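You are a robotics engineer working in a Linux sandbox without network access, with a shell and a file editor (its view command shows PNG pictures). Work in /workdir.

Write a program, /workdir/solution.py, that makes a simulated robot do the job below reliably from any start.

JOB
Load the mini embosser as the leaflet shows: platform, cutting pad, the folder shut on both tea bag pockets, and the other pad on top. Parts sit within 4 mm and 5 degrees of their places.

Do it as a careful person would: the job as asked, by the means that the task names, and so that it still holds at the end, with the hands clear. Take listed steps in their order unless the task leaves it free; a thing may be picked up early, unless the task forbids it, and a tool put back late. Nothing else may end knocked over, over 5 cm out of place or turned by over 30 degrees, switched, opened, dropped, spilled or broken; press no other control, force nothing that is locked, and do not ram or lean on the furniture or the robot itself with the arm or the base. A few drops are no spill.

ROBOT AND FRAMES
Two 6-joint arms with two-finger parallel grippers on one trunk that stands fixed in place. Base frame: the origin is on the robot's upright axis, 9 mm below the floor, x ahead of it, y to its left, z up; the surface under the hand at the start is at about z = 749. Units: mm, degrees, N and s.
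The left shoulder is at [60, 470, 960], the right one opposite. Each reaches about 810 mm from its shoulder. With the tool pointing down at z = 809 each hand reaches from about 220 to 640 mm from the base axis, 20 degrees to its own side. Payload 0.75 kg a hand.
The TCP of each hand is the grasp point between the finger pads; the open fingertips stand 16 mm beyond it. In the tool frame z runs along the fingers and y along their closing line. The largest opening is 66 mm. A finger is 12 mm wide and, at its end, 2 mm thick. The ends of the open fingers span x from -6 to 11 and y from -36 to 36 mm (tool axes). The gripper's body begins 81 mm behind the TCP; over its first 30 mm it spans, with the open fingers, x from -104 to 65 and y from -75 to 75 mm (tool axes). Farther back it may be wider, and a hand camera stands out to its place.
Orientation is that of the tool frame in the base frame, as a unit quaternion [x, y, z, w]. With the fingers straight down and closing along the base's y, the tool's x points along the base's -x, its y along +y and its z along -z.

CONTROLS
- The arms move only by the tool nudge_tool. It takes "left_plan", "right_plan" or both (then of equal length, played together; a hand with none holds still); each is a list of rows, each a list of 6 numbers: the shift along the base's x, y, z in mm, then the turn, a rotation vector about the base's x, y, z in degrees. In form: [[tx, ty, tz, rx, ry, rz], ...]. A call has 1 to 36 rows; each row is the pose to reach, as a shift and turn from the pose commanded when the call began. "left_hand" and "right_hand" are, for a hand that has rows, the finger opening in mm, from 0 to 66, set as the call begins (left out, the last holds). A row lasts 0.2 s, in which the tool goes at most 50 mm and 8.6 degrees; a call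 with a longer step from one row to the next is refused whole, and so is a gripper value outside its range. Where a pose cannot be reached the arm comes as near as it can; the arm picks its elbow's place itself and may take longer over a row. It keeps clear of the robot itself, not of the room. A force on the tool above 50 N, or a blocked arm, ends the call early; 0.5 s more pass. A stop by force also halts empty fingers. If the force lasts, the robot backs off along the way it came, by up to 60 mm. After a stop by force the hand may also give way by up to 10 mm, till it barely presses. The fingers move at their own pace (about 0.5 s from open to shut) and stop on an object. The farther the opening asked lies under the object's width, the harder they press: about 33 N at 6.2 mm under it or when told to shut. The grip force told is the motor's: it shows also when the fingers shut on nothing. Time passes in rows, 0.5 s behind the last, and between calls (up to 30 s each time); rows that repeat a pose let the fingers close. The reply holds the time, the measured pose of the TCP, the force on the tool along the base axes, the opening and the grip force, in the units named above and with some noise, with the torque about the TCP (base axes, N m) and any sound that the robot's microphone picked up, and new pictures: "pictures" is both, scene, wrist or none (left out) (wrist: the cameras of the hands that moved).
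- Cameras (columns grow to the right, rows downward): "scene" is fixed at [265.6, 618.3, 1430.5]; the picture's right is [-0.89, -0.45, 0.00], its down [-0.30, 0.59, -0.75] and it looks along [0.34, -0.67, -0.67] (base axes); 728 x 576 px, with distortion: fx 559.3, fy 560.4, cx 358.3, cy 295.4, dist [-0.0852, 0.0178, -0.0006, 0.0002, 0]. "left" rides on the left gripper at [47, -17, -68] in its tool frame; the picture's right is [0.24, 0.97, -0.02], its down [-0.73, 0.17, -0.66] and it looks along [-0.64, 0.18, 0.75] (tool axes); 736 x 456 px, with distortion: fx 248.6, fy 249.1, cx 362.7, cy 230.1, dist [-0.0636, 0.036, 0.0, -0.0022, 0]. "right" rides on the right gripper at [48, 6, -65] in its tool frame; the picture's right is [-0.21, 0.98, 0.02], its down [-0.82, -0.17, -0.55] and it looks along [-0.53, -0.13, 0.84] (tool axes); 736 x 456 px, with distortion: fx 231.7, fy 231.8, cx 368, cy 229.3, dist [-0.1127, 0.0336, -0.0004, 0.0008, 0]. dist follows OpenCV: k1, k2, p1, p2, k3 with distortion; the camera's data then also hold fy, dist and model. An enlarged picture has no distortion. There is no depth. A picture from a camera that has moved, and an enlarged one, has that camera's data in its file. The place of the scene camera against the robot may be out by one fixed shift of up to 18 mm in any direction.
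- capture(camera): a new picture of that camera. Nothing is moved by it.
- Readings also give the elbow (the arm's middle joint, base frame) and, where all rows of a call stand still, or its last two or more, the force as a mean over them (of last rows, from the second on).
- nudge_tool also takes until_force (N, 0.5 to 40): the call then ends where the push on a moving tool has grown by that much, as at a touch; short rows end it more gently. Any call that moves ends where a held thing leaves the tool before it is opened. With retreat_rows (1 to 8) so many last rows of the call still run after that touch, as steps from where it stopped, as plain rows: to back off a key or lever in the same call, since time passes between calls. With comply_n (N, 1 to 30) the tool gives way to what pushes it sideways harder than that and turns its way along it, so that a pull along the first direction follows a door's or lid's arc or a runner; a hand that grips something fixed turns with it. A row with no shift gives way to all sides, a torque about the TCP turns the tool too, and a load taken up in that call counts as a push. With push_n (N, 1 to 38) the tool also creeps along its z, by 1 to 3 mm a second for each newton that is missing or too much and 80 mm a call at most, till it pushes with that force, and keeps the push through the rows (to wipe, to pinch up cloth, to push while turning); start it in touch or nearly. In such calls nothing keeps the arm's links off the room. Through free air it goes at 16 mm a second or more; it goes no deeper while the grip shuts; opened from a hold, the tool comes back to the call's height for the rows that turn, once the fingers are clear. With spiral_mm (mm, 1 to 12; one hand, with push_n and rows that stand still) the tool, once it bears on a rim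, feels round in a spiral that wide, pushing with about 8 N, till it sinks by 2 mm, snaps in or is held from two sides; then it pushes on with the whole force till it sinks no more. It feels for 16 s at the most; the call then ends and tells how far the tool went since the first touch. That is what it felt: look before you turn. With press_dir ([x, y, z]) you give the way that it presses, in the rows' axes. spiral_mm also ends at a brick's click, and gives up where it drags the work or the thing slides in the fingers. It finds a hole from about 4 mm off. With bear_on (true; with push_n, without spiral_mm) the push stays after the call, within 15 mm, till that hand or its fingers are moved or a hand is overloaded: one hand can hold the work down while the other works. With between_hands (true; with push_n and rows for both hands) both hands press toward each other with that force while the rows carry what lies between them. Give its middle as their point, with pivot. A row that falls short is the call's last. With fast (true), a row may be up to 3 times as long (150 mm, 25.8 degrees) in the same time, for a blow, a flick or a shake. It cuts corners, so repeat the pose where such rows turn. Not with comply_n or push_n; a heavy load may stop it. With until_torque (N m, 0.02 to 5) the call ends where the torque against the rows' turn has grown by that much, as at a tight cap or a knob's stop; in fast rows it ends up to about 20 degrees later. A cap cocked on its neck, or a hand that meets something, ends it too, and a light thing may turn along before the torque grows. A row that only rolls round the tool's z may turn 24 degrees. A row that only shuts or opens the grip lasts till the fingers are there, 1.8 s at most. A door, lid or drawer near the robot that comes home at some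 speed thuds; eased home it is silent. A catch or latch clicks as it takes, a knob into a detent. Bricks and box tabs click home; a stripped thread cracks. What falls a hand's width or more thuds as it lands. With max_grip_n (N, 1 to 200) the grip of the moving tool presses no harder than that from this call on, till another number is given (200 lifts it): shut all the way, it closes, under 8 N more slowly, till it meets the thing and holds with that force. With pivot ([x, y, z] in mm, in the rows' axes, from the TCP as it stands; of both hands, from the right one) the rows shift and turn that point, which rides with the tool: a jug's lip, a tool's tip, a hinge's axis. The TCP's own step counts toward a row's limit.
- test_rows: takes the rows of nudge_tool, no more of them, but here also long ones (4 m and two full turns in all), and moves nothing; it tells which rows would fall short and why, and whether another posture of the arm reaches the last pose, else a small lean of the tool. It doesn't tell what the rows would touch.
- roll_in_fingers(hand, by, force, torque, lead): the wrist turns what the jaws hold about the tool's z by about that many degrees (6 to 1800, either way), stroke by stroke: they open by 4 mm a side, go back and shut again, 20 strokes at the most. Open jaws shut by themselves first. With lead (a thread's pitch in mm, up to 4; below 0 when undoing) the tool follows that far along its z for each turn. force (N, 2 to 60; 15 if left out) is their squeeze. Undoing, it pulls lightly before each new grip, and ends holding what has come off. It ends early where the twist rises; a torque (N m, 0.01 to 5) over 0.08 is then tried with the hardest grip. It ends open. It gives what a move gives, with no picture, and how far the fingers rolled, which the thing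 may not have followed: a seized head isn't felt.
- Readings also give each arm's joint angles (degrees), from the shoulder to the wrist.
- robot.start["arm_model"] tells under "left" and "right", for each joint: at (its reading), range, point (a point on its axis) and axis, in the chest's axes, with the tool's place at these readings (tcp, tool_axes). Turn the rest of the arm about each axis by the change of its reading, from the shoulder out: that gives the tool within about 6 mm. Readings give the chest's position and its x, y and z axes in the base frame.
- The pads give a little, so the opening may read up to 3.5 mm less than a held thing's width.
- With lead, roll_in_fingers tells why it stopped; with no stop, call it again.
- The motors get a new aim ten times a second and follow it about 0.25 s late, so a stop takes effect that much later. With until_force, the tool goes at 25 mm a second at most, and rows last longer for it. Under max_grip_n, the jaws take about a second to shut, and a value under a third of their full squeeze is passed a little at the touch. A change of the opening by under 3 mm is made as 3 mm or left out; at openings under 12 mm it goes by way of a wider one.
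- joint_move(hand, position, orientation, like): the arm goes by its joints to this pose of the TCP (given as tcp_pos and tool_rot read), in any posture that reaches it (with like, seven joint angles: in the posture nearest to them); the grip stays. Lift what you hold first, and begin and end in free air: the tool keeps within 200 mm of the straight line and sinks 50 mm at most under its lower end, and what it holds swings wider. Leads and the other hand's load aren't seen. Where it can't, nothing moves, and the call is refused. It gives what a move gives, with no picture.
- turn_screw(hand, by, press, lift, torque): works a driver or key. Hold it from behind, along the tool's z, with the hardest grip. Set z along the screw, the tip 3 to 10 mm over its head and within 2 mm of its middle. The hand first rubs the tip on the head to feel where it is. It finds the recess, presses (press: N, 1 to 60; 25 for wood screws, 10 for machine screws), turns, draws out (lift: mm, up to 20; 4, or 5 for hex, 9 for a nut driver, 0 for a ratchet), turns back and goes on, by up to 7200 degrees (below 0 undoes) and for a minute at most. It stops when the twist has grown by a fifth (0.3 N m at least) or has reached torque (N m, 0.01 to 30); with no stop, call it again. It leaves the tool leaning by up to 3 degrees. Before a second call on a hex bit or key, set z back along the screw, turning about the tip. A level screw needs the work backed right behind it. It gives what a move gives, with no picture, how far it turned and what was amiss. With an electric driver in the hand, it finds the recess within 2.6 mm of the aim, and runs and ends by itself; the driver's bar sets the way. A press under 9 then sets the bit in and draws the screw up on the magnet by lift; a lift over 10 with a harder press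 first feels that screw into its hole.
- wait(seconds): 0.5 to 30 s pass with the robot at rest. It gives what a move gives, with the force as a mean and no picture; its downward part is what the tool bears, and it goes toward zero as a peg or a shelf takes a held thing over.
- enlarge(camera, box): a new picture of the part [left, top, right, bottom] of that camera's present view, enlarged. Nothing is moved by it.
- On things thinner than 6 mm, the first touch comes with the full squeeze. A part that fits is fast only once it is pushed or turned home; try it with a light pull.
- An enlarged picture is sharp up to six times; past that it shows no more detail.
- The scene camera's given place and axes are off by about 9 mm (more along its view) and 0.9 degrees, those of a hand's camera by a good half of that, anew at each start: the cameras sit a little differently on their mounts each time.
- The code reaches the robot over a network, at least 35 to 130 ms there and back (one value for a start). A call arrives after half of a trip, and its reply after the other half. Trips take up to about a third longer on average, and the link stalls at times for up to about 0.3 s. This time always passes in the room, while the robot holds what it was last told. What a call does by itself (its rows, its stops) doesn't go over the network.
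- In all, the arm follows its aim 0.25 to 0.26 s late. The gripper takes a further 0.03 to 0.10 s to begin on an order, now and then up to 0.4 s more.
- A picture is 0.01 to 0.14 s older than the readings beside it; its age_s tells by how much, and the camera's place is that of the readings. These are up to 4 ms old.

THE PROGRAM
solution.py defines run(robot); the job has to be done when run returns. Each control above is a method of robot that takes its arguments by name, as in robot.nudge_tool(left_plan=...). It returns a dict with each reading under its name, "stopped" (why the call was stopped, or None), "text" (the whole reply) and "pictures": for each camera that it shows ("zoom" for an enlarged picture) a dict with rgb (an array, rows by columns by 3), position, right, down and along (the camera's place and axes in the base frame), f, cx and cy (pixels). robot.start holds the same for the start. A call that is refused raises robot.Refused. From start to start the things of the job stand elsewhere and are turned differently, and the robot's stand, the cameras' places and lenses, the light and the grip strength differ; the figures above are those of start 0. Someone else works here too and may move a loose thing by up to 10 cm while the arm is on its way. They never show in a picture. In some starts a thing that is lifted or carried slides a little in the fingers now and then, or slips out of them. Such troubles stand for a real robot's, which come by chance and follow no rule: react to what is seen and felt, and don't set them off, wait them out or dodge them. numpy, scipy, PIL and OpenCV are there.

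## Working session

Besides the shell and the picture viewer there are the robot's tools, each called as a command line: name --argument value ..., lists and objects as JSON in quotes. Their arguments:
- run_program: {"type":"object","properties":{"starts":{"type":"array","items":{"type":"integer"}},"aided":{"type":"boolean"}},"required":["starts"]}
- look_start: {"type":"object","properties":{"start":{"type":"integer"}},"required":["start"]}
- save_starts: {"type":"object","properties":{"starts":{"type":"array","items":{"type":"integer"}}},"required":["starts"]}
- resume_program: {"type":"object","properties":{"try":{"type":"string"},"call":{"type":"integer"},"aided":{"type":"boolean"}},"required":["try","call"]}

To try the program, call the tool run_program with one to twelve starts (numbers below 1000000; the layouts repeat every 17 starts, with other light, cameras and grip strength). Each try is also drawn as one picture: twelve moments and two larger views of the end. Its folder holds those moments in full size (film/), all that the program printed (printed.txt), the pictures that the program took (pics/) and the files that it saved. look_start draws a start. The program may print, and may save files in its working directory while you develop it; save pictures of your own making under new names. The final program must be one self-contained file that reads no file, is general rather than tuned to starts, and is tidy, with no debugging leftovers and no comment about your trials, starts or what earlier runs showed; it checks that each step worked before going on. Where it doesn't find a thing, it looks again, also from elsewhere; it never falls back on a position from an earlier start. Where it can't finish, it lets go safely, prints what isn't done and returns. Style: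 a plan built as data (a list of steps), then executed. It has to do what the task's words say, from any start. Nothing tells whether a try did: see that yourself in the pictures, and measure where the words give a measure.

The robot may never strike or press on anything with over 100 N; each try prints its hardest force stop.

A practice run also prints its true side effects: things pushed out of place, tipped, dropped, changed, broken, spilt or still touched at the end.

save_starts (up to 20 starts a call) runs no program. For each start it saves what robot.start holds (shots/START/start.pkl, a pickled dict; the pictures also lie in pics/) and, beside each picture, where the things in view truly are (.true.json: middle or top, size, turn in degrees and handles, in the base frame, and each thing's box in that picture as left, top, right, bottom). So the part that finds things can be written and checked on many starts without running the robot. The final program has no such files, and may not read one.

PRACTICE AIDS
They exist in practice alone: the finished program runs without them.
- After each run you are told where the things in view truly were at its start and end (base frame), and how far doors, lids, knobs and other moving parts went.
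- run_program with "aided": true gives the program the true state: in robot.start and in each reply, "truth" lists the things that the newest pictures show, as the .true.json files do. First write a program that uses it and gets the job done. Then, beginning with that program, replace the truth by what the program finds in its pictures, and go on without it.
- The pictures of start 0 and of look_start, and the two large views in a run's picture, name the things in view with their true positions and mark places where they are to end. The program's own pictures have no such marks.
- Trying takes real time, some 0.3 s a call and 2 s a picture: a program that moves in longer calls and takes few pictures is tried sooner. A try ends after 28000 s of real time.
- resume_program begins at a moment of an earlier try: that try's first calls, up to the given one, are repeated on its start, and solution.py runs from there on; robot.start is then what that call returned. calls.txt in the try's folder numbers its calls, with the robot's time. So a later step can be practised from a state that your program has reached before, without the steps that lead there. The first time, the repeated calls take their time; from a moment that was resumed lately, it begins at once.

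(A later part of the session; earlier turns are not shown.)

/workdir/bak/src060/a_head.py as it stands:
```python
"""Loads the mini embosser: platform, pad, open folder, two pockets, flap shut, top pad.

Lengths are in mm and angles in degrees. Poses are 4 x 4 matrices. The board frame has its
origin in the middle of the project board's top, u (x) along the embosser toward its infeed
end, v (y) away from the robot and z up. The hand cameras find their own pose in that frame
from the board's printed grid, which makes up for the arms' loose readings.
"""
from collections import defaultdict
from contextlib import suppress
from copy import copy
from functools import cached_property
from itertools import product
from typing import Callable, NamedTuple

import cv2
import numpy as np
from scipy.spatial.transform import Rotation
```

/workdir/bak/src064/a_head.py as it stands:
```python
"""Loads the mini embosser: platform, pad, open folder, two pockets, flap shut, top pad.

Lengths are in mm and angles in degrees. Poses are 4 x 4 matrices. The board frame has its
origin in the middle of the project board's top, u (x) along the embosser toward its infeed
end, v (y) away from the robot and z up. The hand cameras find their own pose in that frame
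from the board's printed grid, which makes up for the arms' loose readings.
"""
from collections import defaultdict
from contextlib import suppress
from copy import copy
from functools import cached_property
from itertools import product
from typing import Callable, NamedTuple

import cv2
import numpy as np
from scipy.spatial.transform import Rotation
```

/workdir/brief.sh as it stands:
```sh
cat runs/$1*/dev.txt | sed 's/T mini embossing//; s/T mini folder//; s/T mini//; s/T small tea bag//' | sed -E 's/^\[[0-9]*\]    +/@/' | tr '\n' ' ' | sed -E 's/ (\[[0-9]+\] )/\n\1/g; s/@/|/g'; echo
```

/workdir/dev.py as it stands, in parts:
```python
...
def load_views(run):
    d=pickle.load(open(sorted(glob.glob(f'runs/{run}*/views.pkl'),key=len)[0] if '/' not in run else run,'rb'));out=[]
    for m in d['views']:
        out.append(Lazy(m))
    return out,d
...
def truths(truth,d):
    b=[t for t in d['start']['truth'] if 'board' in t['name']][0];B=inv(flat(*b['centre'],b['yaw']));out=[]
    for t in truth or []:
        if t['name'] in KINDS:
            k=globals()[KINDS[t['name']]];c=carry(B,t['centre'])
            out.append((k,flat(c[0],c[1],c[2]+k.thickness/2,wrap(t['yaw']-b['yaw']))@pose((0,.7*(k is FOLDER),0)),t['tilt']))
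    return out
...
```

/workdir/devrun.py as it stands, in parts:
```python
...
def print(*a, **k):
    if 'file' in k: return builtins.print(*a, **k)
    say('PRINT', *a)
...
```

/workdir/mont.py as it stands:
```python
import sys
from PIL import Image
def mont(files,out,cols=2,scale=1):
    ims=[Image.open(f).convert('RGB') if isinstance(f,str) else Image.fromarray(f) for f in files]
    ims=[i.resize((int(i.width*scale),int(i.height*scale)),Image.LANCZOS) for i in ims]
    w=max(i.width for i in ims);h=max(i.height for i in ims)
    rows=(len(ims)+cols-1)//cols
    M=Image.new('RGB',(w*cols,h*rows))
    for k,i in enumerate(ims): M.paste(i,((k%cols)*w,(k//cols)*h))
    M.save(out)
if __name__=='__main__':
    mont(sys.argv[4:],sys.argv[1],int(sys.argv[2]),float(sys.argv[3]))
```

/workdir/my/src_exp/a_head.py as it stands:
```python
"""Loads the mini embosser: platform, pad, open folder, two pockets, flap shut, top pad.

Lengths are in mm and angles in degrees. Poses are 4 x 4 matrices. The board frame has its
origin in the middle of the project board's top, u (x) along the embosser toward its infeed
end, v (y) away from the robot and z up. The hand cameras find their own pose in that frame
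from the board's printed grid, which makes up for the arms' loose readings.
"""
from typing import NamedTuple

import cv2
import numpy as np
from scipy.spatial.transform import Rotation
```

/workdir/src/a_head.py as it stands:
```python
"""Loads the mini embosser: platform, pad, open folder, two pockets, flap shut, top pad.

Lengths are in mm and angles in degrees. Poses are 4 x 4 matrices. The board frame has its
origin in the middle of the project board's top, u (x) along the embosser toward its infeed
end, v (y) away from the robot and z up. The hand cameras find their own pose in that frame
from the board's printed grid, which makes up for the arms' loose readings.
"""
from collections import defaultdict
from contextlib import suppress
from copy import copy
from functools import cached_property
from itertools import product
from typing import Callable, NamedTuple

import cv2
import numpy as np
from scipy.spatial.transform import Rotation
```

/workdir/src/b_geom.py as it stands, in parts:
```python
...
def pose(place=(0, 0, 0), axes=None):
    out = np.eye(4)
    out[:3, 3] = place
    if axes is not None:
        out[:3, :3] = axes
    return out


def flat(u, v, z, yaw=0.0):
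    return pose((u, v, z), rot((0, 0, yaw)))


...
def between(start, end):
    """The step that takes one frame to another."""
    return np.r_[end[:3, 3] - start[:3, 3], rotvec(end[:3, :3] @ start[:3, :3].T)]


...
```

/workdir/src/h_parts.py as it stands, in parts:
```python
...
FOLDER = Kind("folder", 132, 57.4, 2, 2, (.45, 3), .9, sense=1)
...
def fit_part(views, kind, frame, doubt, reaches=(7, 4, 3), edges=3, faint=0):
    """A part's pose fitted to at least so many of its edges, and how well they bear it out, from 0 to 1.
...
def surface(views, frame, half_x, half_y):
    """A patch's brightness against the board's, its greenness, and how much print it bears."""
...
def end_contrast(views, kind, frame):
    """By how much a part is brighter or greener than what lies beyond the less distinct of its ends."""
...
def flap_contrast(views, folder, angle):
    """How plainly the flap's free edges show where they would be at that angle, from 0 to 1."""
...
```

```bash
cd /workdir && for s in 100 105 109 102 108 112; do echo "=== $s"; grep -v "checkpoint\|cpu" runs/072_start$s/dev.txt | sed 's/  */ /g' | cut -c1-230 | tail -22; done
```

```text
=== 100
[418] CHECK cutting pad None TRUE[12. 75. 45.] 0.0 t0 TRUE[16. 74. 48.] -3.0 t0 
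[424] PRINT the other pad on top: the cutting pad is no longer where it was
[432] CHECK cutting pad None TRUE[12. 75. 45.] 0.0 t0 TRUE[16. 74. 48.] -3.0 t0 
[436] PRINT the other pad on top: the cutting pad is no longer where it was
[444] CHECK cutting pad None TRUE[12. 75. 45.] 0.0 t0 TRUE[16. 74. 48.] -3.0 t0 
[480] !! stopped in row 1 (right hand): the force on the tool passed its limit at 64 N (the readings are from after the stop); the commanded pose is now the measured one []
[480] took cutting pad [171.8 -79.2 11.8] 0.6 t0 TRUE[171. -83. 8.] 0.0 t0 open 57.8 3.8 held [-0.66 0. -2.6 ]
[481] PRINT the other pad on top: the fingers do not hold the cutting pad
[491] CHECK cutting pad None TRUE[12. 75. 45.] 0.0 t0 TRUE[15. 74. 48.] -3.0 t0 
[497] PRINT the other pad on top: the cutting pad is no longer where it was
[505] CHECK cutting pad None TRUE[12. 75. 45.] 0.0 t0 TRUE[15. 74. 48.] -3.0 t0 
[513] !! stopped in row 3 (right hand): the force on the tool passed its limit at 50 N (the readings are from after the stop); the commanded pose is now the measured one []
[513] PRINT the other pad on top: the right arm did not get there: stopped in row 3 (right hand): the force on the tool passed its limit at 50 N (the readings are from after the stop); the commanded pose is now the measured one
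[521] CHECK cutting pad None TRUE[12. 75. 45.] 0.0 t0 TRUE[15. 74. 48.] -3.0 t0 
[532] !! stopped in row 2 (right hand): the force on the tool passed its limit at 50 N (the readings are from after the stop); the commanded pose is now the measured one []
[532] PRINT the other pad on top: the right arm did not get there: stopped in row 2 (right hand): the force on the tool passed its limit at 50 N (the readings are from after the stop); the commanded pose is now the measured one
[540] CHECK cutting pad None TRUE[11. 75. 45.] 0.0 t0 TRUE[15. 74. 48.] -3.0 t0 
[546] PRINT the other pad on top: the cutting pad is no longer where it was
[554] CHECK cutting pad None TRUE[11. 75. 45.] 0.0 t0 TRUE[15. 74. 48.] -3.0 t0 
[558] PRINT the other pad on top: the cutting pad is no longer where it was
[566] CHECK cutting pad None TRUE[11. 75. 45.] 0.0 t0 TRUE[15. 74. 48.] -3.0 t0 
[566] PRINT Stopped, as it did not work in several attempts. Not done: the other pad on top.
=== 105
[41] PRINT Stopped, as no folder is to be seen. Not done: the folder made safe from tipping; the platform on the embosser's bed; a cutting pad on the platform; the open folder on the pad; the inner pocket in the folder; the outer 
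=== 109
[38] PRINT Stopped, as no folder is to be seen. Not done: the folder made safe from tipping; the platform on the embosser's bed; a cutting pad on the platform; the open folder on the pad; the inner pocket in the folder; the outer 
=== 102
[68] hand [0.5 0. 0. ] droop 0 [255.4 80.4 31.9] -0.2 t0 TRUE[257. 78. 26.] -1.0 t1 
[69] hand [0. 0. 0.] droop 0 [180.8 74.6 57. ] -0.1 t0 TRUE[182. 73. 51.] -1.0 t0 
[75] hand [0. 0. 0.] droop 0 [16. 74.8 51.3] -0.0 t0 TRUE[17. 74. 46.] 0.0 t0 
[81] CHECK platform [16.4 76.7 43.7] -0.5 t0 TRUE[18. 75. 37.] 0.0 t0 
[90] took cutting pad [220. 3.2 12. ] -1.0 t0 TRUE[220. 2. 11.] -1.0 t0 open 58.0 2.8 held [-0.44 0. -7.22]
[91] hand [0. 0. 0.] droop 0 [220.1 4.5 44.8] -1.1 t1 TRUE[220. 2. 40.] -2.0 t0 
[92] hand [0. 0. 0.] droop 0 [ 42.7 -29. 69.4] -0.2 t0 TRUE[ 43. -30. 64.] -1.0 t1 
[95] hand [0. 0. 0.] droop 0 [16.2 75.9 63.8] -0.0 t0 TRUE[17. 75. 59.] 0.0 t1 
[101] CHECK cutting pad [15. 75.5 46.7] 0.0 t0 TRUE[16. 76. 45.] 0.0 t0 
[111] pinch left 1.0 TRUE[-225. -86. 85.] t 11.6
[111] scooped [-238.2 -86.1 14. ] -176.9 t0 -> [-227.8 -84.7 77.6] -175.4 t25 TRUE[-229. -84. 76.] -175.0 t25 
[113] pinch left 1.0 TRUE[-104. -70. 89.] t 11.6
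[118] PRINT the open folder on the pad: the right hand does not hold the folder
[125] !! None ['heard: thud']
[131] CHECK folder None TRUE[-219. -90. 13.] -171.0 t0 
[140] PRINT the open folder on the pad: the left hand does not hold the folder
[149] CHECK folder None TRUE[-199. -94. 13.] -173.0 t0 
[176] PRINT the open folder on the pad: no folder is to be seen
[184] CHECK folder None TRUE[-199. -94. 13.] -173.0 t0 
[202] PRINT the open folder on the pad: no folder is to be seen
[210] CHECK folder None TRUE[-199. -94. 13.] -173.0 t0 
[210] PRINT Stopped, as it did not work in several attempts. Not done: the open folder on the pad; the inner pocket in the folder; the outer pocket in the folder; the folder shut; the layers squared up; the other pad on top.
=== 108
[48] took platform [227.9 89.1 13.3] 177.4 t0 TRUE[228. 89. 7.] 177.0 t0 open 57.4 31.8 held [-6.53 0. -7.63]
[49] hand [-0.5 0. 0. ] droop 0 [227.7 89.2 31.1] 177.2 t0 TRUE[228. 89. 25.] 177.0 t0 
[53] hand [0.5 0. 0. ] droop 0 [254.1 79.5 22.7] 0.2 t0 TRUE[254. 79. 16.] 0.0 t0 
[65] took platform [255.5 79.7 13.4] 0.4 t0 TRUE[255. 80. 7.] 0.0 t0 open 57.1 31.6 held [ 2.81 0. -3.36]
[66] hand [0. 0. 0.] droop 0 [255.6 80. 35.5] 0.6 t0 TRUE[255. 80. 29.] 0.0 t0 
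[67] hand [0. 0. 0.] droop 0 [180.9 74.7 57. ] 0.3 t0 TRUE[181. 74. 51.] 0.0 t0 
[70] hand [0. 0. 0.] droop 0 [15.9 75.8 51.5] -0.3 t0 TRUE[16. 76. 45.] 0.0 t0 
[75] CHECK platform [15.4 76.1 43.7] 0.2 t0 TRUE[15. 76. 37.] 0.0 t0 
[86] took cutting pad [220.3 3.3 11.8] -1.0 t0 TRUE[221. 5. 11.] -1.0 t0 open 57.8 2.5 held [ 0.35 0. -7.11]
[87] !! stopped in row 5 (right hand): the held thing left the tool; the commanded pose is now the measured one []
[87] PRINT a cutting pad on the platform: the right arm did not get there: stopped in row 5 (right hand): the held thing left the tool; the commanded pose is now the measured one
[97] CHECK cutting pad None TRUE[222. 5. 11.] -1.0 t0 
[106] took cutting pad [221.9 5.4 11.9] -1.0 t0 TRUE[221. 8. 11.] -1.0 t0 open 57.8 2.8 held [-0.82 0. -7.16]
[107] hand [0. 0. 0.] droop 0 [222.4 8.6 40. ] -0.9 t1 TRUE[222. 8. 36.] -1.0 t1 
[108] hand [0. 0. 0.] droop 0 [ 41.3 -30.7 69.8] -0.1 t0 TRUE[ 41. -31. 66.] 0.0 t0 
[111] hand [0. 0. 0.] droop 0 [16.1 75.6 64.9] -0.1 t0 TRUE[15. 76. 61.] 0.0 t1 
[117] CHECK cutting pad [16. 75.5 46.7] 0.0 t0 TRUE[16. 75. 45.] 0.0 t0 
[142] PRINT the open folder on the pad: no folder is to be seen
[150] CHECK folder None TRUE[-237. -96. 13.] -179.0 t0 
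[168] PRINT the open folder on the pad: no folder is to be seen
[176] CHECK folder None TRUE[-237. -96. 13.] -179.0 t0 
[176] PRINT Stopped, as it did not work in several attempts. Not done: the open folder on the pad; the inner pocket in the folder; the outer pocket in the folder; the folder shut; the layers squared up; the other pad on top.
=== 112
[28] slid [-233.9 -112.7 14.4] 170.9 t0 [-4. 29.] TRUE[-236. -95. 14.] 171.0 t0 
[45] took platform [225.6 95.9 13.3] 169.4 t0 TRUE[226. 93. 7.] 169.0 t0 open 57.8 32.5 held [-5.72 0. -6.76]
[46] hand [-1. 0. 0.] droop 0 [224.6 90.9 25.3] 169.3 t7 TRUE[227. 90. 20.] 169.0 t1 
[51] hand [0.5 0. 0. ] droop 0 [254.4 79.5 21.4] 0.0 t0 TRUE[255. 78. 15.] 0.0 t8 
[70] took platform [254.9 80. 13.3] -0.1 t0 TRUE[256. 79. 8.] 0.0 t0 open 57.2 32.6 held [ 3.15 0. -2.46]
[71] hand [-0.5 0. 0. ] droop 0 [255.7 79.2 34.5] -0.0 t0 TRUE[256. 78. 30.] 0.0 t0 
[72] hand [0. 0. 0.] droop 0 [180.7 73.6 60.8] 0.0 t0 TRUE[181. 73. 56.] 0.0 t1 
[73] !! stopped in row 6 (right hand): the held thing left the tool; the commanded pose is now the measured one []
[73] PRINT the platform on the embosser's bed: the right arm did not get there: stopped in row 6 (right hand): the held thing left the tool; the commanded pose is now the measured one
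[81] CHECK platform None TRUE[150. 73. 7.] 0.0 t0 
[94] took platform [150. 73.7 13.5] 0.2 t0 TRUE[150. 75. 7.] 0.0 t0 open 57.2 32.4 held [ 2.13 0. -2.21]
[95] hand [0. 0. 0.] droop 0 [150.7 74.2 29.5] -0.0 t0 TRUE[151. 73. 24.] 0.0 t0 
[96] hand [0. 0. 0.] droop 0 [ 39.5 -30.5 61.8] -0.0 t0 TRUE[ 39. -32. 56.] 0.0 t0 
[100] hand [0. 0. 0.] droop 0 [14. 75. 57.4] 0.2 t12 TRUE[15. 76. 52.] 0.0 t12 
[109] PRINT Stopped, as the embosser is not to be seen. Not done: the platform on the embosser's bed; a cutting pad on the platform; the open folder on the pad; the inner pocket in the folder; the outer pocket in the folder; the f
```

```bash
cd /workdir && for f in src/*.py; do b=$(basename $f); if ! cmp -s $f bak/src064/$b; then echo "DIFF $b"; fi; done; diff bak/src064/h_parts.py src/h_parts.py; cat src/h_parts.py
```

```text
DIFF h_parts.py
DIFF j_carry.py
DIFF k_folder.py
DIFF l_plan.py
20a21
> SHUT_FOLDER = Kind("shut folder", 132, 57.4, 6, 2, (0, 3))

# ---------------------------------------------------------------- finding the parts

class Kind(NamedTuple):
    """A flat part. Its pose is that of the middle of its top, with x along its length."""
    name: str
    length: float
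    width: float
    thickness: float
    corner: float       # how much of each edge is lost to its corners
    shade: tuple        # the range of its brightness, as the log of a multiple of the board's
    opacity: float = 1.0
    sense: int = 0      # 1 if it is always brighter than what lies round it
    green: bool = False
    bends: bool = False


PLATFORM = Kind("platform", 146, 58, 13.5, 3, (.15, 3))
PAD = Kind("cutting pad", 146, 58, 3, 7, (0, .5), .45, bends=True)
FOLDER = Kind("folder", 132, 57.4, 2, 2, (.45, 3), .9, sense=1)
SHUT_FOLDER = Kind("shut folder", 132, 57.4, 6, 2, (0, 3))
FLAP = Kind("flap", 132, 56, 2, 2, (0, 3), .4)
POCKET = Kind("pocket", 58, 44, 1, 2, (-1, 3), green=True, bends=True)
HINGE = (0.0, 27.8, 1.0)


def flap_pose(folder, angle):
    """The flap's inner face when it stands open by that angle."""
    return folder @ pose(HINGE, rot((180 - angle, 0, 0))) @ pose((0, 28.5, -1))


def outline(kind, frame, eye, bow=0.0):
    """Probes round a part as seen from the eye: its far, near, right and left edge."""
    eye, probes = carry(inv(frame), eye), []
    half = np.array([kind.length, kind.width, 0]) / 2
    for out in np.array([(0, 1, 0), (0, -1, 0), (1, 0, 0), (-1, 0, 0)]):
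        along = np.abs(out[[1, 0, 2]]) * half
        edge = stroke(out * half - along, out * half + along, out, 3.5, kind.corner)
        if (eye - out * half) @ out > 0:
            edge[::1 if kind.thickness < 5 else 2, :, 2] -= kind.thickness
        edge[..., 2] -= kind.bends * bow * np.abs(edge[..., 0] / half[0]) ** 1.6
        probes.append(edge)
    return [carry(frame, edge) for edge in probes]


def fit_part(views, kind, frame, doubt, reaches=(7, 4, 3), edges=3, faint=0):
    """A part's pose fitted to at least so many of its edges, and how well they bear it out, from 0 to 1.

    The doubt is that of its shift and turn in its own axes, and of its bow. So many faint edges do not count.
    A green part is first fitted by its colour, as its print has edges too.
    """
    def probes(step, view):
        return np.vstack(outline(kind, frame @ moved(np.eye(4), step[:6]), view.frame[:3, 3], step[6]))

    step, doubt = np.zeros(7), np.maximum(doubt, .01)
    if kind.green:
        step, reaches = fit_edges([view.tinted() for view in views], probes, step, doubt, (18, 12, 8, 5, 3), 1, .05)[0], (3, 3)
    step, _, met, seen = fit_edges(views, probes, step, doubt, reaches, kind.sense)
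    ends = np.cumsum([len(edge) for edge in outline(kind, frame, frame[:3, 3])])[:-1]
    shares = sorted(hits.sum() / tries.sum() for hits, tries in zip(np.split(met, ends), np.split(seen, ends))
                    if tries.sum() > 5)[faint:]
    return frame @ moved(np.eye(4), step[:6]), (shares[0] + np.mean(shares)) / 2 if len(shares) >= edges else 0.0


class Chart:
    """Several views laid together on a level plane: edge directions, and colours against the board's."""

    CELL = 2.0

    def __init__(self, views, middle, half):
        self.corner = np.array([middle[0] - half[0], middle[1] - half[1], middle[2]])
        total = count = 0
        for view in views:
            fine, valid = view.from_above(pose(middle), *half, self.CELL / 2)
            plain = cv2.morphologyEx(np.log(fine + 12), cv2.MORPH_OPEN, np.ones((4, 4), np.uint8), anchor=(1, 1))
            plain = cv2.GaussianBlur(np.roll(plain, (1, 1), (0, 1)), (0, 0), 1.3)[::2, ::2]
            valid = cv2.erode(valid.astype(np.uint8), np.ones((9, 9), np.uint8))[::2, ::2, None]
            down, right = np.gradient(plain, axis=(0, 1))
            twice = ((right + 1j * down) ** 2).mean(2)
            twice /= np.abs(twice) + .022 ** 2
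            total = total + np.dstack([twice.real, twice.imag, plain - view.ground()]) * valid
            count = count + valid.astype(np.float32)
        mean = (total / np.maximum(count, 1)).astype(np.float32)
        self.edges, self.colour, self.valid = mean[..., :2], mean[..., 2:], count[..., 0] > 0

    def matches(self, kind):
        """Where the colour is the part's."""
        shade = self.colour.mean(2)
        green = self.colour[..., 1] - self.colour[..., 0] > .25
        return (shade > kind.shade[0]) & (shade < kind.shade[1]) & (green == kind.green)

    def candidates(self, kind, count):
        """The likeliest level poses of a part."""
        size = int(np.hypot(kind.length, kind.width) / 2 / self.CELL) + 2
        grid = lattice(size * self.CELL, size * self.CELL, self.CELL)[..., :2]
        colour = np.where(self.valid, self.matches(kind), .5).astype(np.float32)
        yaws, scores = np.arange(-90, 90, 3), []
        for yaw in yaws:
            x, y = np.moveaxis(np.abs(grid @ rot((0, 0, yaw))[:2, :2]) - (kind.length / 2, kind.width / 2), 2, 0)
            facing = self.edges @ rot((0, 0, 2 * yaw))[:2, 0].astype(np.float32)
            terms = [(np.where(self.valid, np.maximum(sign * facing, 0) ** 2, .2).astype(np.float32),
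                      np.exp(-.5 * (across / 1.3) ** 2) * (along < -kind.corner))
                     for sign, across, along in ((1, x, y), (-1, y, x))] + [(colour, (x < -2) & (y < -2))]
            scores.append(np.prod([cv2.filter2D(image, -1, (mask / mask.sum()).astype(np.float32))
                                   for image, mask in terms], 0))
        best, turn = np.max(scores, 0) * self.valid, np.argmax(scores, 0)
        for _ in range(count):
            row, col = np.unravel_index(best.argmax(), best.shape)
            yield flat(*(self.corner + np.array([col, row, 0]) * self.CELL), yaws[turn[row, col]])
            cv2.circle(best, (int(col), int(row)), int(.3 * kind.width / self.CELL), 0, -1)


def surface(views, frame, half_x, half_y):
    """A patch's brightness against the board's, its greenness, and how much print it bears."""
    found = []
    for view in views:
        colours, valid = view.from_above(frame, half_x, half_y, .8)
        if valid.mean() > .6:
            colours = np.log(colours + 12) - view.ground()
            grey = cv2.blur(colours.mean(2), (2, 2))
            ink = cv2.morphologyEx(grey, cv2.MORPH_BLACKHAT, np.ones((1, 9), np.uint8))
            found.append((np.median(grey[valid]), np.median((colours[..., 1] - colours[..., 0])[valid]),
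                          np.percentile(ink[valid], 70)))
    return np.median(found, 0) if found else np.full(3, np.nan)


def end_contrast(views, kind, frame):
    """By how much a part is brighter or greener than what lies beyond the less distinct of its ends."""
    steps = []
    for way in (frame, frame @ flat(0, 0, 0, 180)):
        inner, outer = (surface(views, way @ pose((kind.length / 2 + side, 0, 0)), 3, kind.width / 2 - 8) for side in (-5, 5))
        steps.append((inner - outer)[:2].max())
    return np.nan_to_num(steps, nan=1.0).min()


def flap_contrast(views, folder, angle):
    """How plainly the flap's free edges show where they would be at that angle, from 0 to 1."""
    steps = [0.0]
    for view in views:
        far, _, right, left = outline(FLAP, flap_pose(folder, angle), view.frame[:3, 3])
        slopes, _, _, seen = edge_profiles(view, np.vstack([far, right, left]), 3)
        steps += list(np.minimum(norm(slopes.sum(1) / 4)[seen] / .25, 1))
    return float(np.mean(steps))


def identify(views, kind, frame):
    """The pose turned the right way round if what lies there looks like that part, or None.

    The platform's title and the folder's flap are on the +y side, a pocket's notch is at its +x end.
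    """
    shade, green, _ = surface(views, frame, kind.length / 2 - 4, kind.width / 2 - 4)
    if not kind.shade[0] < shade < kind.shade[1] or (green > .25) != kind.green:
        return None
    ways = sorted((frame, frame @ flat(0, 0, 0, 180)), key=lambda way: abs(yaw_of(way)))
    if kind is POCKET:
        signs = [-surface(views, way @ pose((22, 0, 0)), 4, 14)[1] for way in ways]
        return ways[np.argmax(signs)] if np.ptp(signs) > .15 else None
    titles = [surface(views, way @ pose((0, 15.5, 0)), 54, 4)[2] for way in ways]
    if (np.ptp(titles) > .07) != (kind is PLATFORM):
        return None
    if kind is FOLDER:
        flaps = [flap_contrast(views, way, 180) for way in ways]
        return ways[np.argmax(flaps)] if np.ptp(flaps) > .15 else None
    return ways[np.argmax(titles)] if kind is PLATFORM else ways[0]


def confirm(views, kind, guess):
    """The pose of a part that lies about there, level or tipped, with its edges' score; or None."""
    edges = 3 if len(views) > 1 else 4
    frame, score = fit_part(views, kind, guess, (4, 4, 5, 0, 0, 4, 1), (9, 5, 3), edges)
    if kind.green:
        other, other_score = fit_part(views, kind, frame, (4, 4, 6, 2, 8, 4, .3), edges=edges)
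        if tilt_of(other) > 6 and other_score > score - .1:
            frame, score = other, other_score
    if score < .75:
        for tip in ((0, 0, 0), (22, 0, 0), (-22, 0, 0), (0, 14, 0), (0, -14, 0)):
            other, better = fit_part(views, kind, guess @ pose((0, 0, norm(tip) / 2), rot(tip)),
                                     (8, 8, 8, 8, 8, 5, 1), (14, 9, 5, 3), edges)
            if better > score + .12:
                frame, score = other, better - .1
    score *= min(end_contrast(views, kind, frame) / .15, 1)
    frame = identify(views, kind, frame) if score > .6 and frame[2, 3] > kind.thickness - 5 else None
    return None if frame is None else (frame, score)


def search(views, kind, middle, half, levels):
    """The poses of all parts of a kind that show in a region at about these heights, the surest first."""
    guesses = (guess for level in levels for guess in Chart(views, (*middle, level), half).candidates(kind, 4))
    frames = []
    for frame, _ in sorted(filter(None, (confirm(views, kind, guess) for guess in guesses)), key=lambda pair: -pair[1]):
        if all(norm(frame[:2, 3] - other[:2, 3]) > .6 * kind.width for other in frames):
            frames.append(frame)
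    return frames


def beyond(kind, points):
    """How far points of a part's frame lie outside it."""
    return (np.abs(points[..., :2]) - (kind.length / 2, kind.width / 2)).max(-1)


def best_match(image, grid, weights):
    """The shift and turn at which weights(points) gather most from an image over the grid, and how much."""
    best = (np.eye(4), 0.0)
    for yaw in np.arange(-15, 15.1, .75):
        score = cv2.filter2D(image.astype(np.float32), -1, weights(grid @ rot((0, 0, yaw))).astype(np.float32),
                             borderType=cv2.BORDER_CONSTANT)
        if score.max() > best[1]:
            best = (flat(*grid.reshape(-1, 3)[score.argmax()], yaw), float(score.max()))
    return best


def new_layer(before, after, kind, place, pockets=()):
    """The pose of a pale layer that was laid near its place between two views from one spot, or None.

    What is overexposed in the first view may be brighter than it shows. Pockets may hide much of the layer.
    """
    half, cell = (kind.length / 2 + 30, kind.width / 2 + 24), .5
    (old, was_seen), (new, is_seen) = (view.from_above(place, *half, cell, ()) for view in (before, after))
    was_white, is_white = (cv2.dilate(image, np.ones((3, 3), np.uint8)) > 248 for image in (old, new))
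    old, new = (cv2.GaussianBlur(image, (0, 0), 1.2) for image in (old, new))
    valid = cv2.erode((was_seen & is_seen).astype(np.uint8), np.ones((7, 7), np.uint8)).astype(bool)
    grid = lattice(*half, cell)
    for pocket in pockets:
        valid &= beyond(POCKET, carry(inv(pocket) @ place, grid)) > 1.5
    core = valid & (beyond(kind, grid) < (-1 if pockets else -8))
    if core.sum() < 1000:
        return None
    plain, telling = core & ~(was_white | is_white).all(-1), core & ~(was_white & is_white).all(-1)
    old *= np.median(((new + 12) / (old + 12))[valid & (beyond(kind, grid) > 8)], 0)
    veiled = old * (1 - kind.opacity)
    veiled += np.median((new - veiled)[plain if plain.sum() > 200 and kind.opacity < .8 else core], 0)
    models = (np.where(was_white, np.maximum(model, new), model).clip(0, 255) for model in (old, veiled))
    bare, covered = (norm(np.log((new + 12) / (model + 12))) / np.sqrt(3) for model in models)

    def weights(points):
        mask = np.clip(.5 - beyond(kind, points) / cell, 0, 1)
        return mask / mask.sum()

    step, score = best_match((bare - covered) / (bare + covered + .04) * valid, grid, weights)
    return place @ step if score > .11 * max(telling.sum() / core.sum(), .4) else None


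def change(before, after, plane, half_x, half_y):
    """How much the colours differ over a good part of a patch between two views from one spot."""
    (old, was_seen), (new, is_seen) = (view.from_above(plane, half_x, half_y, .8) for view in (before, after))
    step = np.abs(np.log((new + 12) / (old + 12)) - after.ground() + before.ground()).mean(2) * (was_seen & is_seen)
    return float(np.percentile(cv2.morphologyEx(step, cv2.MORPH_OPEN, np.ones((3, 3), np.uint8)), 80))


def greenness(view, plane, half, cell):
    colours, valid = view.from_above(plane, *half, cell, ())
    return cv2.GaussianBlur(np.log((colours[..., 1] + 12) / (colours[..., 0] + 12)), (0, 0), 1.2), valid


def against_rim(outside, cell, inner, rim):
    """Weights that set a shape against its rim, from how far each point lies outside it and which points count."""
    inner, rim = np.clip(.5 - outside / cell, 0, 1) * inner, np.clip(.5 + outside / cell, 0, 1) * rim
    return inner / inner.sum() - rim / rim.sum()


def see_bed(view, guess):
    """How the embosser stands against its plan, from the lip of its green cover and from its rails; or None.

    The guess stays unless the view plainly shows otherwise. The lip's far end does not count: the flap may veil it.
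    """
    half, cell, lip, end = (45, 85), .5, pose(COVER_LIP), BED_ENDS[1]
    green, valid = greenness(view, guess @ lip, half, cell)

    def weights(points):
        front, side = points[..., 0], -points[..., 1] - RAIL_OUTER
        along, corner = (abs(front) < 4) & (abs(side + 30) < 30), (abs(side) < 8) & (abs(front + 3) < 2.5)
        return (2 * against_rim(front, cell, along, along) + against_rim(side, cell, corner, corner)) / 3

    step, score = best_match((green - np.median(green)).clip(0, .25) * valid, lattice(*half, cell), weights)
    if score < .14:
        return None
    rails = [stroke((-35, BED_V + side * RAIL_OUTER, RAIL_TOP), (end, BED_V + side * RAIL_OUTER, RAIL_TOP), (0, side, 0))
             for side in (-1, 1)]

    def bed(shift):
        return guess @ lip @ flat(step[0, 3], shift[0], 0, shift[1]) @ inv(lip)

    starts = [(0, 0)] * bool(abs(step[1, 3]) < 4) + [(step[1, 3], yaw_of(step) + turn) for turn in (0, -2, 2)]
    for start in starts:
        shift, _, met, _ = fit_edges([view], lambda shift, _: carry(bed(shift), np.vstack(rails)), start, (2, 1.5),
                                     (6, 4, 3), 1, .15)
        miss = between(*(frame @ pose((STACK_U, BED_V, 0)) for frame in (guess, bed(shift))))[[0, 1, 5]] * (.6, 1, 1)
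        if met[:len(rails[0])].mean() > .7:
            return bed(shift) if norm(miss) > 1.7 else guess
    return guess @ lip @ step @ inv(lip) if norm(step[:2, 3]) > 6 else guess


def veiled_pockets(view, place, pockets):
    """How pockets that lay round a place have since been shifted together, and how green they still show."""
    half, cell = (100, 56), .5
    grid, (green, valid) = lattice(*half, cell), greenness(view, place, half, cell)
    low, high = np.percentile(green[beyond(FOLDER, grid) < 0], (20, 80))

    def weights(points):
        near = [carry(inv(pocket) @ place, points) for pocket in pockets]
        outside = np.min([beyond(POCKET, own) for own in near], 0)
        notched = np.any([(own[..., 0] > 8) & (beyond(POCKET, own) < 0) for own in near], 0)
        return against_rim(outside, cell, ~notched, outside < 4)

    step, score = best_match((green.clip(low, high) - low) * valid, grid, weights)
    return place @ step @ inv(place), score


def pattern(view, frame, half_x, half_y):
    """The fine pattern on a patch, at two points to the millimetre."""
    colours, valid = view.from_above(frame, half_x, half_y, .5, ())
    colours = np.log(colours + 12)
    return (cv2.GaussianBlur(colours, (0, 0), 2) - cv2.GaussianBlur(colours, (0, 0), 8)) * valid[..., None]


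def slid_by(kind, before, was, after, guess):
    """How far along its length a printed part lies from a guess, by its pattern in an earlier view; or None."""
    half = kind.width / 2 - 7
    scores = cv2.matchTemplate(pattern(after, guess, 36, half + 3), pattern(before, was, 22, half), cv2.TM_CCORR_NORMED)
    return scores.max(0).argmax() / 2 - 14 if scores.max() > .55 else None
```

```bash
cd /workdir && cat dev.py | head -120; cat sh2.py; ls runs/072_start105 runs/072_start105/pics | head -70
```

```text
import glob,pickle,json,time,sys
from mont import mont
for _f in ['src/a_head.py']+[f for f in sorted(glob.glob('src/*.py')) if f!='src/a_head.py']:
    exec(compile(open(_f).read(),_f,'exec'))
np.set_printoptions(precision=2,suppress=True,linewidth=200)
def board_of(truth):
    b=[t for t in truth if 'board' in t['name']][0]
    return flat(*b['centre'],b['yaw'])
def u8(a,g=1): return np.clip(a*g,0,255).astype(np.uint8)
def reading(r,h): return pose(r[h+'_tcp_pos'],Rotation.from_quat(r[h+'_tool_rot']).as_matrix())
def draw(v,probes,im=None,col=(255,0,0),r=8):
    if im is None: im=u8(255*(v.rgb/255)**.7)
    pts=probes[:,0] if np.ndim(probes)==3 else probes
    for p in v.pixels(pts):
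        if p[0]>-100: cv2.circle(im,tuple(np.round(p*8).astype(int).tolist()),r,col,-1,cv2.LINE_AA,3)
    return im
def load_views(run):
    d=pickle.load(open(sorted(glob.glob(f'runs/{run}*/views.pkl'),key=len)[0] if '/' not in run else run,'rb'));out=[]
    for m in d['views']:
        out.append(Lazy(m))
    return out,d
class Lazy:
    def __init__(s,m): s.m=m; s.call=m['call']; s.side=m['side']
    def __call__(s):
        m=s.m;v=View(dict(m['pic'],rgb=cv2.imdecode(m['jpg'],1)))
        for k in('call','side','frame','tip','joints','opening','located','truth'): setattr(v,k,m[k])
        v.clear=np.unpackbits(m['clear'])[:v.rows*v.cols].reshape(v.rows,v.cols).astype(bool)
        return v
def fake_arm(s,side):
    class Rb: pass
    rb=Rb();rb.start=pickle.load(open(f'shots/{s}/start.pkl','rb'));T={}
    for c in('scene','left','right'):
        for t in json.load(open(f'shots/{s}/pics/000_{c}.true.json'))['things']: T[t['name']]=t
    b=T['grey project board'];R=Arm(rb,side);R.model.board=flat(*b['centre'],b['yaw']);R.T=T
    return R
KINDS={'mini platform':'PLATFORM','mini cutting pad':'PAD','mini embossing folder':'FOLDER','small tea bag pocket':'POCKET'}
def truths(truth,d):
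    b=[t for t in d['start']['truth'] if 'board' in t['name']][0];B=inv(flat(*b['centre'],b['yaw']));out=[]
    for t in truth or []:
        if t['name'] in KINDS:
            k=globals()[KINDS[t['name']]];c=carry(B,t['centre'])
            out.append((k,flat(c[0],c[1],c[2]+k.thickness/2,wrap(t['yaw']-b['yaw']))@pose((0,.7*(k is FOLDER),0)),t['tilt']))
    return out
def rect(v,P,hu,hv,cell=.4):
    im,ok=v.from_above(P,hu,hv,cell);return u8(im*(.4+.6*ok[...,None]))[::-1].copy()
def arms_of(run,step):
    exec(open('devlog.py').read().split('def restore')[1].join(['def restore','']),globals())
    return restore(None,sorted(glob.glob(f'runs/{run}*/step{step}.ckpt'),key=len)[0])
from dev import *
# usage: sh2.py scale cols run:call ...
ims=[];C={}
for a in sys.argv[3:]:
    run,c=a.split(':')
    if run not in C: C[run]=load_views(run)
    V,d=C[run];l=min(V,key=lambda l:abs(l.call-int(c)));v=l()
    im=u8(255*(v.rgb/255)**.7);cv2.putText(im,f'{run[4:]}:{v.call}',(5,28),0,.8,(255,0,0),2);ims.append(im)
mont(ims,'my/a.png',int(sys.argv[2]),float(sys.argv[1]))
runs/072_start105:
calls.txt
dev.txt
film
film.png
pics
printed.txt
solution.py
views.pkl

runs/072_start105/pics:
000_left.json
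000_left.png
000_right.json
000_right.png
000_scene.json
000_scene.png
001_left.json
001_left.png
003_left.json
003_left.png
004_left.json
004_left.png
006_left.json
006_left.png
007_left.json
007_left.png
011_left.json
011_left.png
013_left.json
013_left.png
016_right.json
016_right.png
018_right.json
018_right.png
019_right.json
019_right.png
021_right.json
021_right.png
024_right.json
024_right.png
025_right.json
025_right.png
026_right.json
026_right.png
028_right.json
028_right.png
029_left.json
029_left.png
031_left.json
031_left.png
032_left.json
032_left.png
036_left.json
036_left.png
037_left.json
037_left.png
039_left.json
039_left.png
040_left.json
040_left.png
043_left.json
043_left.png
045_left.json
045_left.png
047_right.json
047_right.png
049_right.json
049_right.png
050_right.json
```

```bash
cd /workdir && python3 sh2.py .62 3 072_start105:18 072_start109:17 072_start108:120 072_start102:152 072_start100:436 072_start106:17
```

```text
(no output)
```

View /workdir/my/a.png

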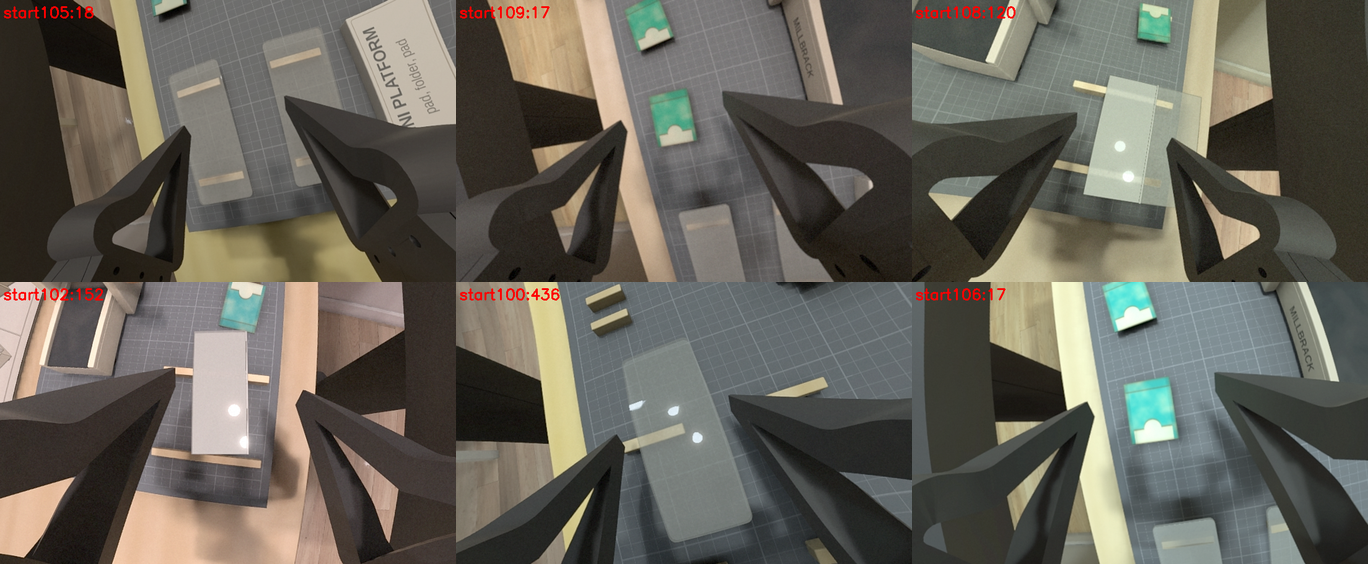

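```bash
cd /workdir && cat > t_f.py <<'E'
from dev import *
for run in sys.argv[1:]:
    V,d=load_views(run)
    L=[l for l in V if l.side=='left']
    print(run,[l.call for l in L])
    for l in L[:14]:
        v=l();T=[t for t in truths(v.truth,d) if t[0] is FOLDER]
        if not T: continue
        f=T[0][1]
        fr,sc=fit_part([v],FOLDER,f,(4,4,5,0,0,4,1),(9,5,3),4)
        sh=surface([v],fr,62,24.7)
        ways=(fr,fr@flat(0,0,0,180))
        ti=[surface([v], way @ pose((0, 15.5, 0)), 54, 4)[2] for way in ways]
        print(v.call,'sc %.2f'%sc,between(f,fr)[[0,1,2,5]],'surf',sh,'end %.2f'%end_contrast([v],FOLDER,fr),'titles',np.round(ti,3),'flaps',np.round([flap_contrast([v],w,180) for w in ways],2))
E
python3 t_f.py 072_start105 072_start109 072_start108
```

```text
072_start105 [1, 2, 3, 4, 5, 7, 8, 19, 20, 21, 23, 24, 25, 26, 28, 29, 39, 40, 41]
1 sc 0.39 [-0.6   0.77  0.52 -0.19] surf [ 0.62 -0.04  0.  ] end 0.56 titles [0. 0.] flaps [0.88 0.26]
2 sc 0.52 [-0.74  0.77  0.4  -0.29] surf [ 0.62 -0.04  0.  ] end 0.55 titles [0. 0.] flaps [0.85 0.28]
3 sc 0.37 [-2.8  -0.14 -6.03 -0.3 ] surf [ 0.66 -0.04  0.  ] end 0.55 titles [0. 0.] flaps [0.8  0.48]
4 sc 0.38 [-0.57  2.98 -0.01 -0.18] surf [ 0.62 -0.05  0.  ] end 0.55 titles [0. 0.] flaps [0.89 0.59]
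5 sc 0.86 [-0.49  0.87 -0.1  -0.15] surf [ 0.58 -0.04  0.  ] end 0.67 titles [0. 0.] flaps [0.78 0.24]
7 sc 0.38 [-0.61  2.74  0.06 -0.18] surf [ 0.62 -0.04  0.  ] end 0.55 titles [0. 0.] flaps [0.91 0.15]
8 sc 0.40 [-0.61  2.9   0.05 -0.17] surf [ 0.62 -0.04  0.  ] end 0.55 titles [0. 0.] flaps [0.89 0.08]
19 sc 0.45 [-1.93  1.71 -5.47 -0.16] surf [ 0.61 -0.04  0.  ] end 0.07 titles [0. 0.] flaps [0.67 0.2 ]
20 sc 0.41 [-3.31  1.59 -5.88 -0.27] surf [ 0.63 -0.04  0.  ] end 0.11 titles [0. 0.] flaps [0.49 0.45]
21 sc 0.70 [-1.    0.56 -0.45 -0.22] surf [ 0.59 -0.04  0.  ] end 0.53 titles [0. 0.] flaps [0.87 0.2 ]
23 sc 0.49 [-0.56  0.68 -0.15 -0.14] surf [ 0.63 -0.04  0.  ] end 0.55 titles [0. 0.] flaps [0.87 0.22]
24 sc 0.37 [-2.87 -0.24 -5.83 -0.23] surf [ 0.67 -0.04  0.  ] end 0.55 titles [0. 0.] flaps [0.76 0.48]
25 sc 0.38 [-0.34  2.85 -0.03 -0.17] surf [ 0.62 -0.05  0.  ] end 0.55 titles [0. 0.] flaps [0.89 0.6 ]
26 sc 0.88 [-0.41  0.76 -0.07 -0.27] surf [ 0.56 -0.04  0.  ] end 0.68 titles [0. 0.] flaps [0.82 0.25]
072_start109 [1, 2, 3, 4, 5, 7, 8, 20, 21, 22, 23, 25, 26, 36, 37, 38]
1 sc 0.89 [-0.6  -0.31 -1.84  0.39] surf [ 0.57 -0.03  0.01] end 0.53 titles [0.01 0.01] flaps [0.78 0.36]
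2 sc 0.49 [-0.34 -1.06 -0.56 -0.1 ] surf [ 0.6  -0.02  0.01] end 0.50 titles [0.01 0.  ] flaps [0.81 0.39]
3 sc 0.00 [-2.48 -2.5  -7.02 -0.05] surf [ 0.68 -0.01  0.01] end 0.60 titles [0.   0.01] flaps [0.67 0.3 ]
4 sc 0.38 [-0.51  0.76 -0.79  0.06] surf [ 0.59 -0.04  0.01] end 0.56 titles [0.01 0.01] flaps [0.75 0.62]
5 sc 0.45 [-1.55  0.27 -7.3   0.02] surf [ 0.52 -0.01  0.01] end 0.15 titles [0.01 0.01] flaps [0.65 0.3 ]
7 sc 0.38 [-0.44 -1.3  -0.84 -0.08] surf [ 0.59 -0.02  0.01] end 0.46 titles [0.01 0.01] flaps [0.81 0.32]
8 sc 0.44 [-0.43 -1.32 -0.75 -0.13] surf [ 0.57 -0.02  0.01] end 0.44 titles [0.01 0.01] flaps [0.86 0.29]
20 sc 0.39 [-0.39 -1.18 -1.32 -0.21] surf [ 0.62 -0.02  0.01] end 0.49 titles [0.01 0.  ] flaps [0.84 0.36]
21 sc 0.00 [-2.15 -2.45 -6.79 -0.14] surf [ 0.67 -0.01  0.01] end 0.60 titles [0.01 0.01] flaps [0.61 0.32]
22 sc 0.38 [ 0.11  0.74 -0.93 -0.07] surf [ 0.59 -0.03  0.01] end 0.56 titles [0.01 0.01] flaps [0.75 0.63]
23 sc 0.38 [-1.5   0.33 -7.45  0.05] surf [ 0.5  -0.02  0.01] end 0.14 titles [0.01 0.01] flaps [0.55 0.32]
25 sc 0.38 [-0.32 -1.2  -1.12 -0.08] surf [ 0.6  -0.02  0.01] end 0.46 titles [0.01 0.01] flaps [0.83 0.29]
26 sc 0.41 [-0.34 -1.41 -0.76 -0.08] surf [ 0.58 -0.02  0.01] end 0.45 titles [0.01 0.01] flaps [0.87 0.24]
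36 sc 0.37 [-1.62 -0.54 -6.28 -0.13] surf [ 0.54 -0.03  0.01] end 0.05 titles [0.01 0.01] flaps [0.66 0.31]
072_start108 [1, 2, 3, 4, 5, 6, 8, 9, 20, 21, 22, 32, 33, 34, 120, 121, 122, 124, 125, 126, 127, 129, 130, 140, 141, 142, 153, 154, 155, 156, 158, 159]
1 sc 0.19 [-4.32 -4.34  1.64 -0.66] surf [ 0.3  -0.13  0.01] end 0.00 titles [0.01 0.01] flaps [0.11 0.36]
2 sc 0.95 [-0.02 -0.1   1.52  0.51] surf [ 0.56 -0.03  0.01] end 0.53 titles [0.01 0.01] flaps [0.68 0.34]
3 sc 0.78 [-0.06  0.32  1.21  0.42] surf [ 0.58 -0.02  0.01] end 0.50 titles [0.01 0.  ] flaps [0.78 0.32]
4 sc 0.37 [ 2.31 -0.37 -6.37  0.44] surf [ 0.63 -0.01  0.01] end 0.13 titles [0.01 0.01] flaps [0.8  0.42]
5 sc 0.73 [0.06 1.09 0.32 1.73] surf [ 0.57 -0.03  0.01] end 0.54 titles [0.01 0.01] flaps [0.57 0.47]
6 sc 0.98 [ 0.22 -0.02  0.61  0.57] surf [ 0.58 -0.02  0.01] end 0.68 titles [0.01 0.01] flaps [0.97 0.21]
8 sc 0.56 [0.04 0.   0.36 0.5 ] surf [ 0.52 -0.03  0.01] end 0.48 titles [0.01 0.01] flaps [0.73 0.29]
9 sc 0.37 [-2.24  1.06 -6.11  0.46] surf [ 0.53 -0.03  0.01] end 0.06 titles [0.01 0.01] flaps [0.6  0.26]
20 sc 0.41 [-1.12  1.14 -5.87  0.55] surf [ 0.52 -0.03  0.01] end 0.07 titles [0.01 0.01] flaps [0.48 0.28]
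21 sc 0.68 [ 0.04 -0.11  0.49  0.5 ] surf [ 0.53 -0.03  0.01] end 0.52 titles [0.   0.01] flaps [0.81 0.36]
22 sc 0.75 [-0.    0.13  0.8   0.52] surf [ 0.52 -0.02  0.01] end 0.50 titles [0.01 0.01] flaps [0.8  0.25]
32 sc 0.37 [-1.5   1.61 -6.18  0.06] surf [ 0.51 -0.03  0.01] end 0.05 titles [0.01 0.01] flaps [0.38 0.14]
33 sc 0.78 [-0.04 -0.08  0.76 -0.02] surf [ 0.52 -0.03  0.01] end 0.52 titles [0.01 0.01] flaps [0.83 0.3 ]
34 sc 0.86 [-0.48 -0.21  0.63  0.04] surf [ 0.52 -0.03  0.01] end 0.49 titles [0.   0.01] flaps [0.71 0.2 ]
```

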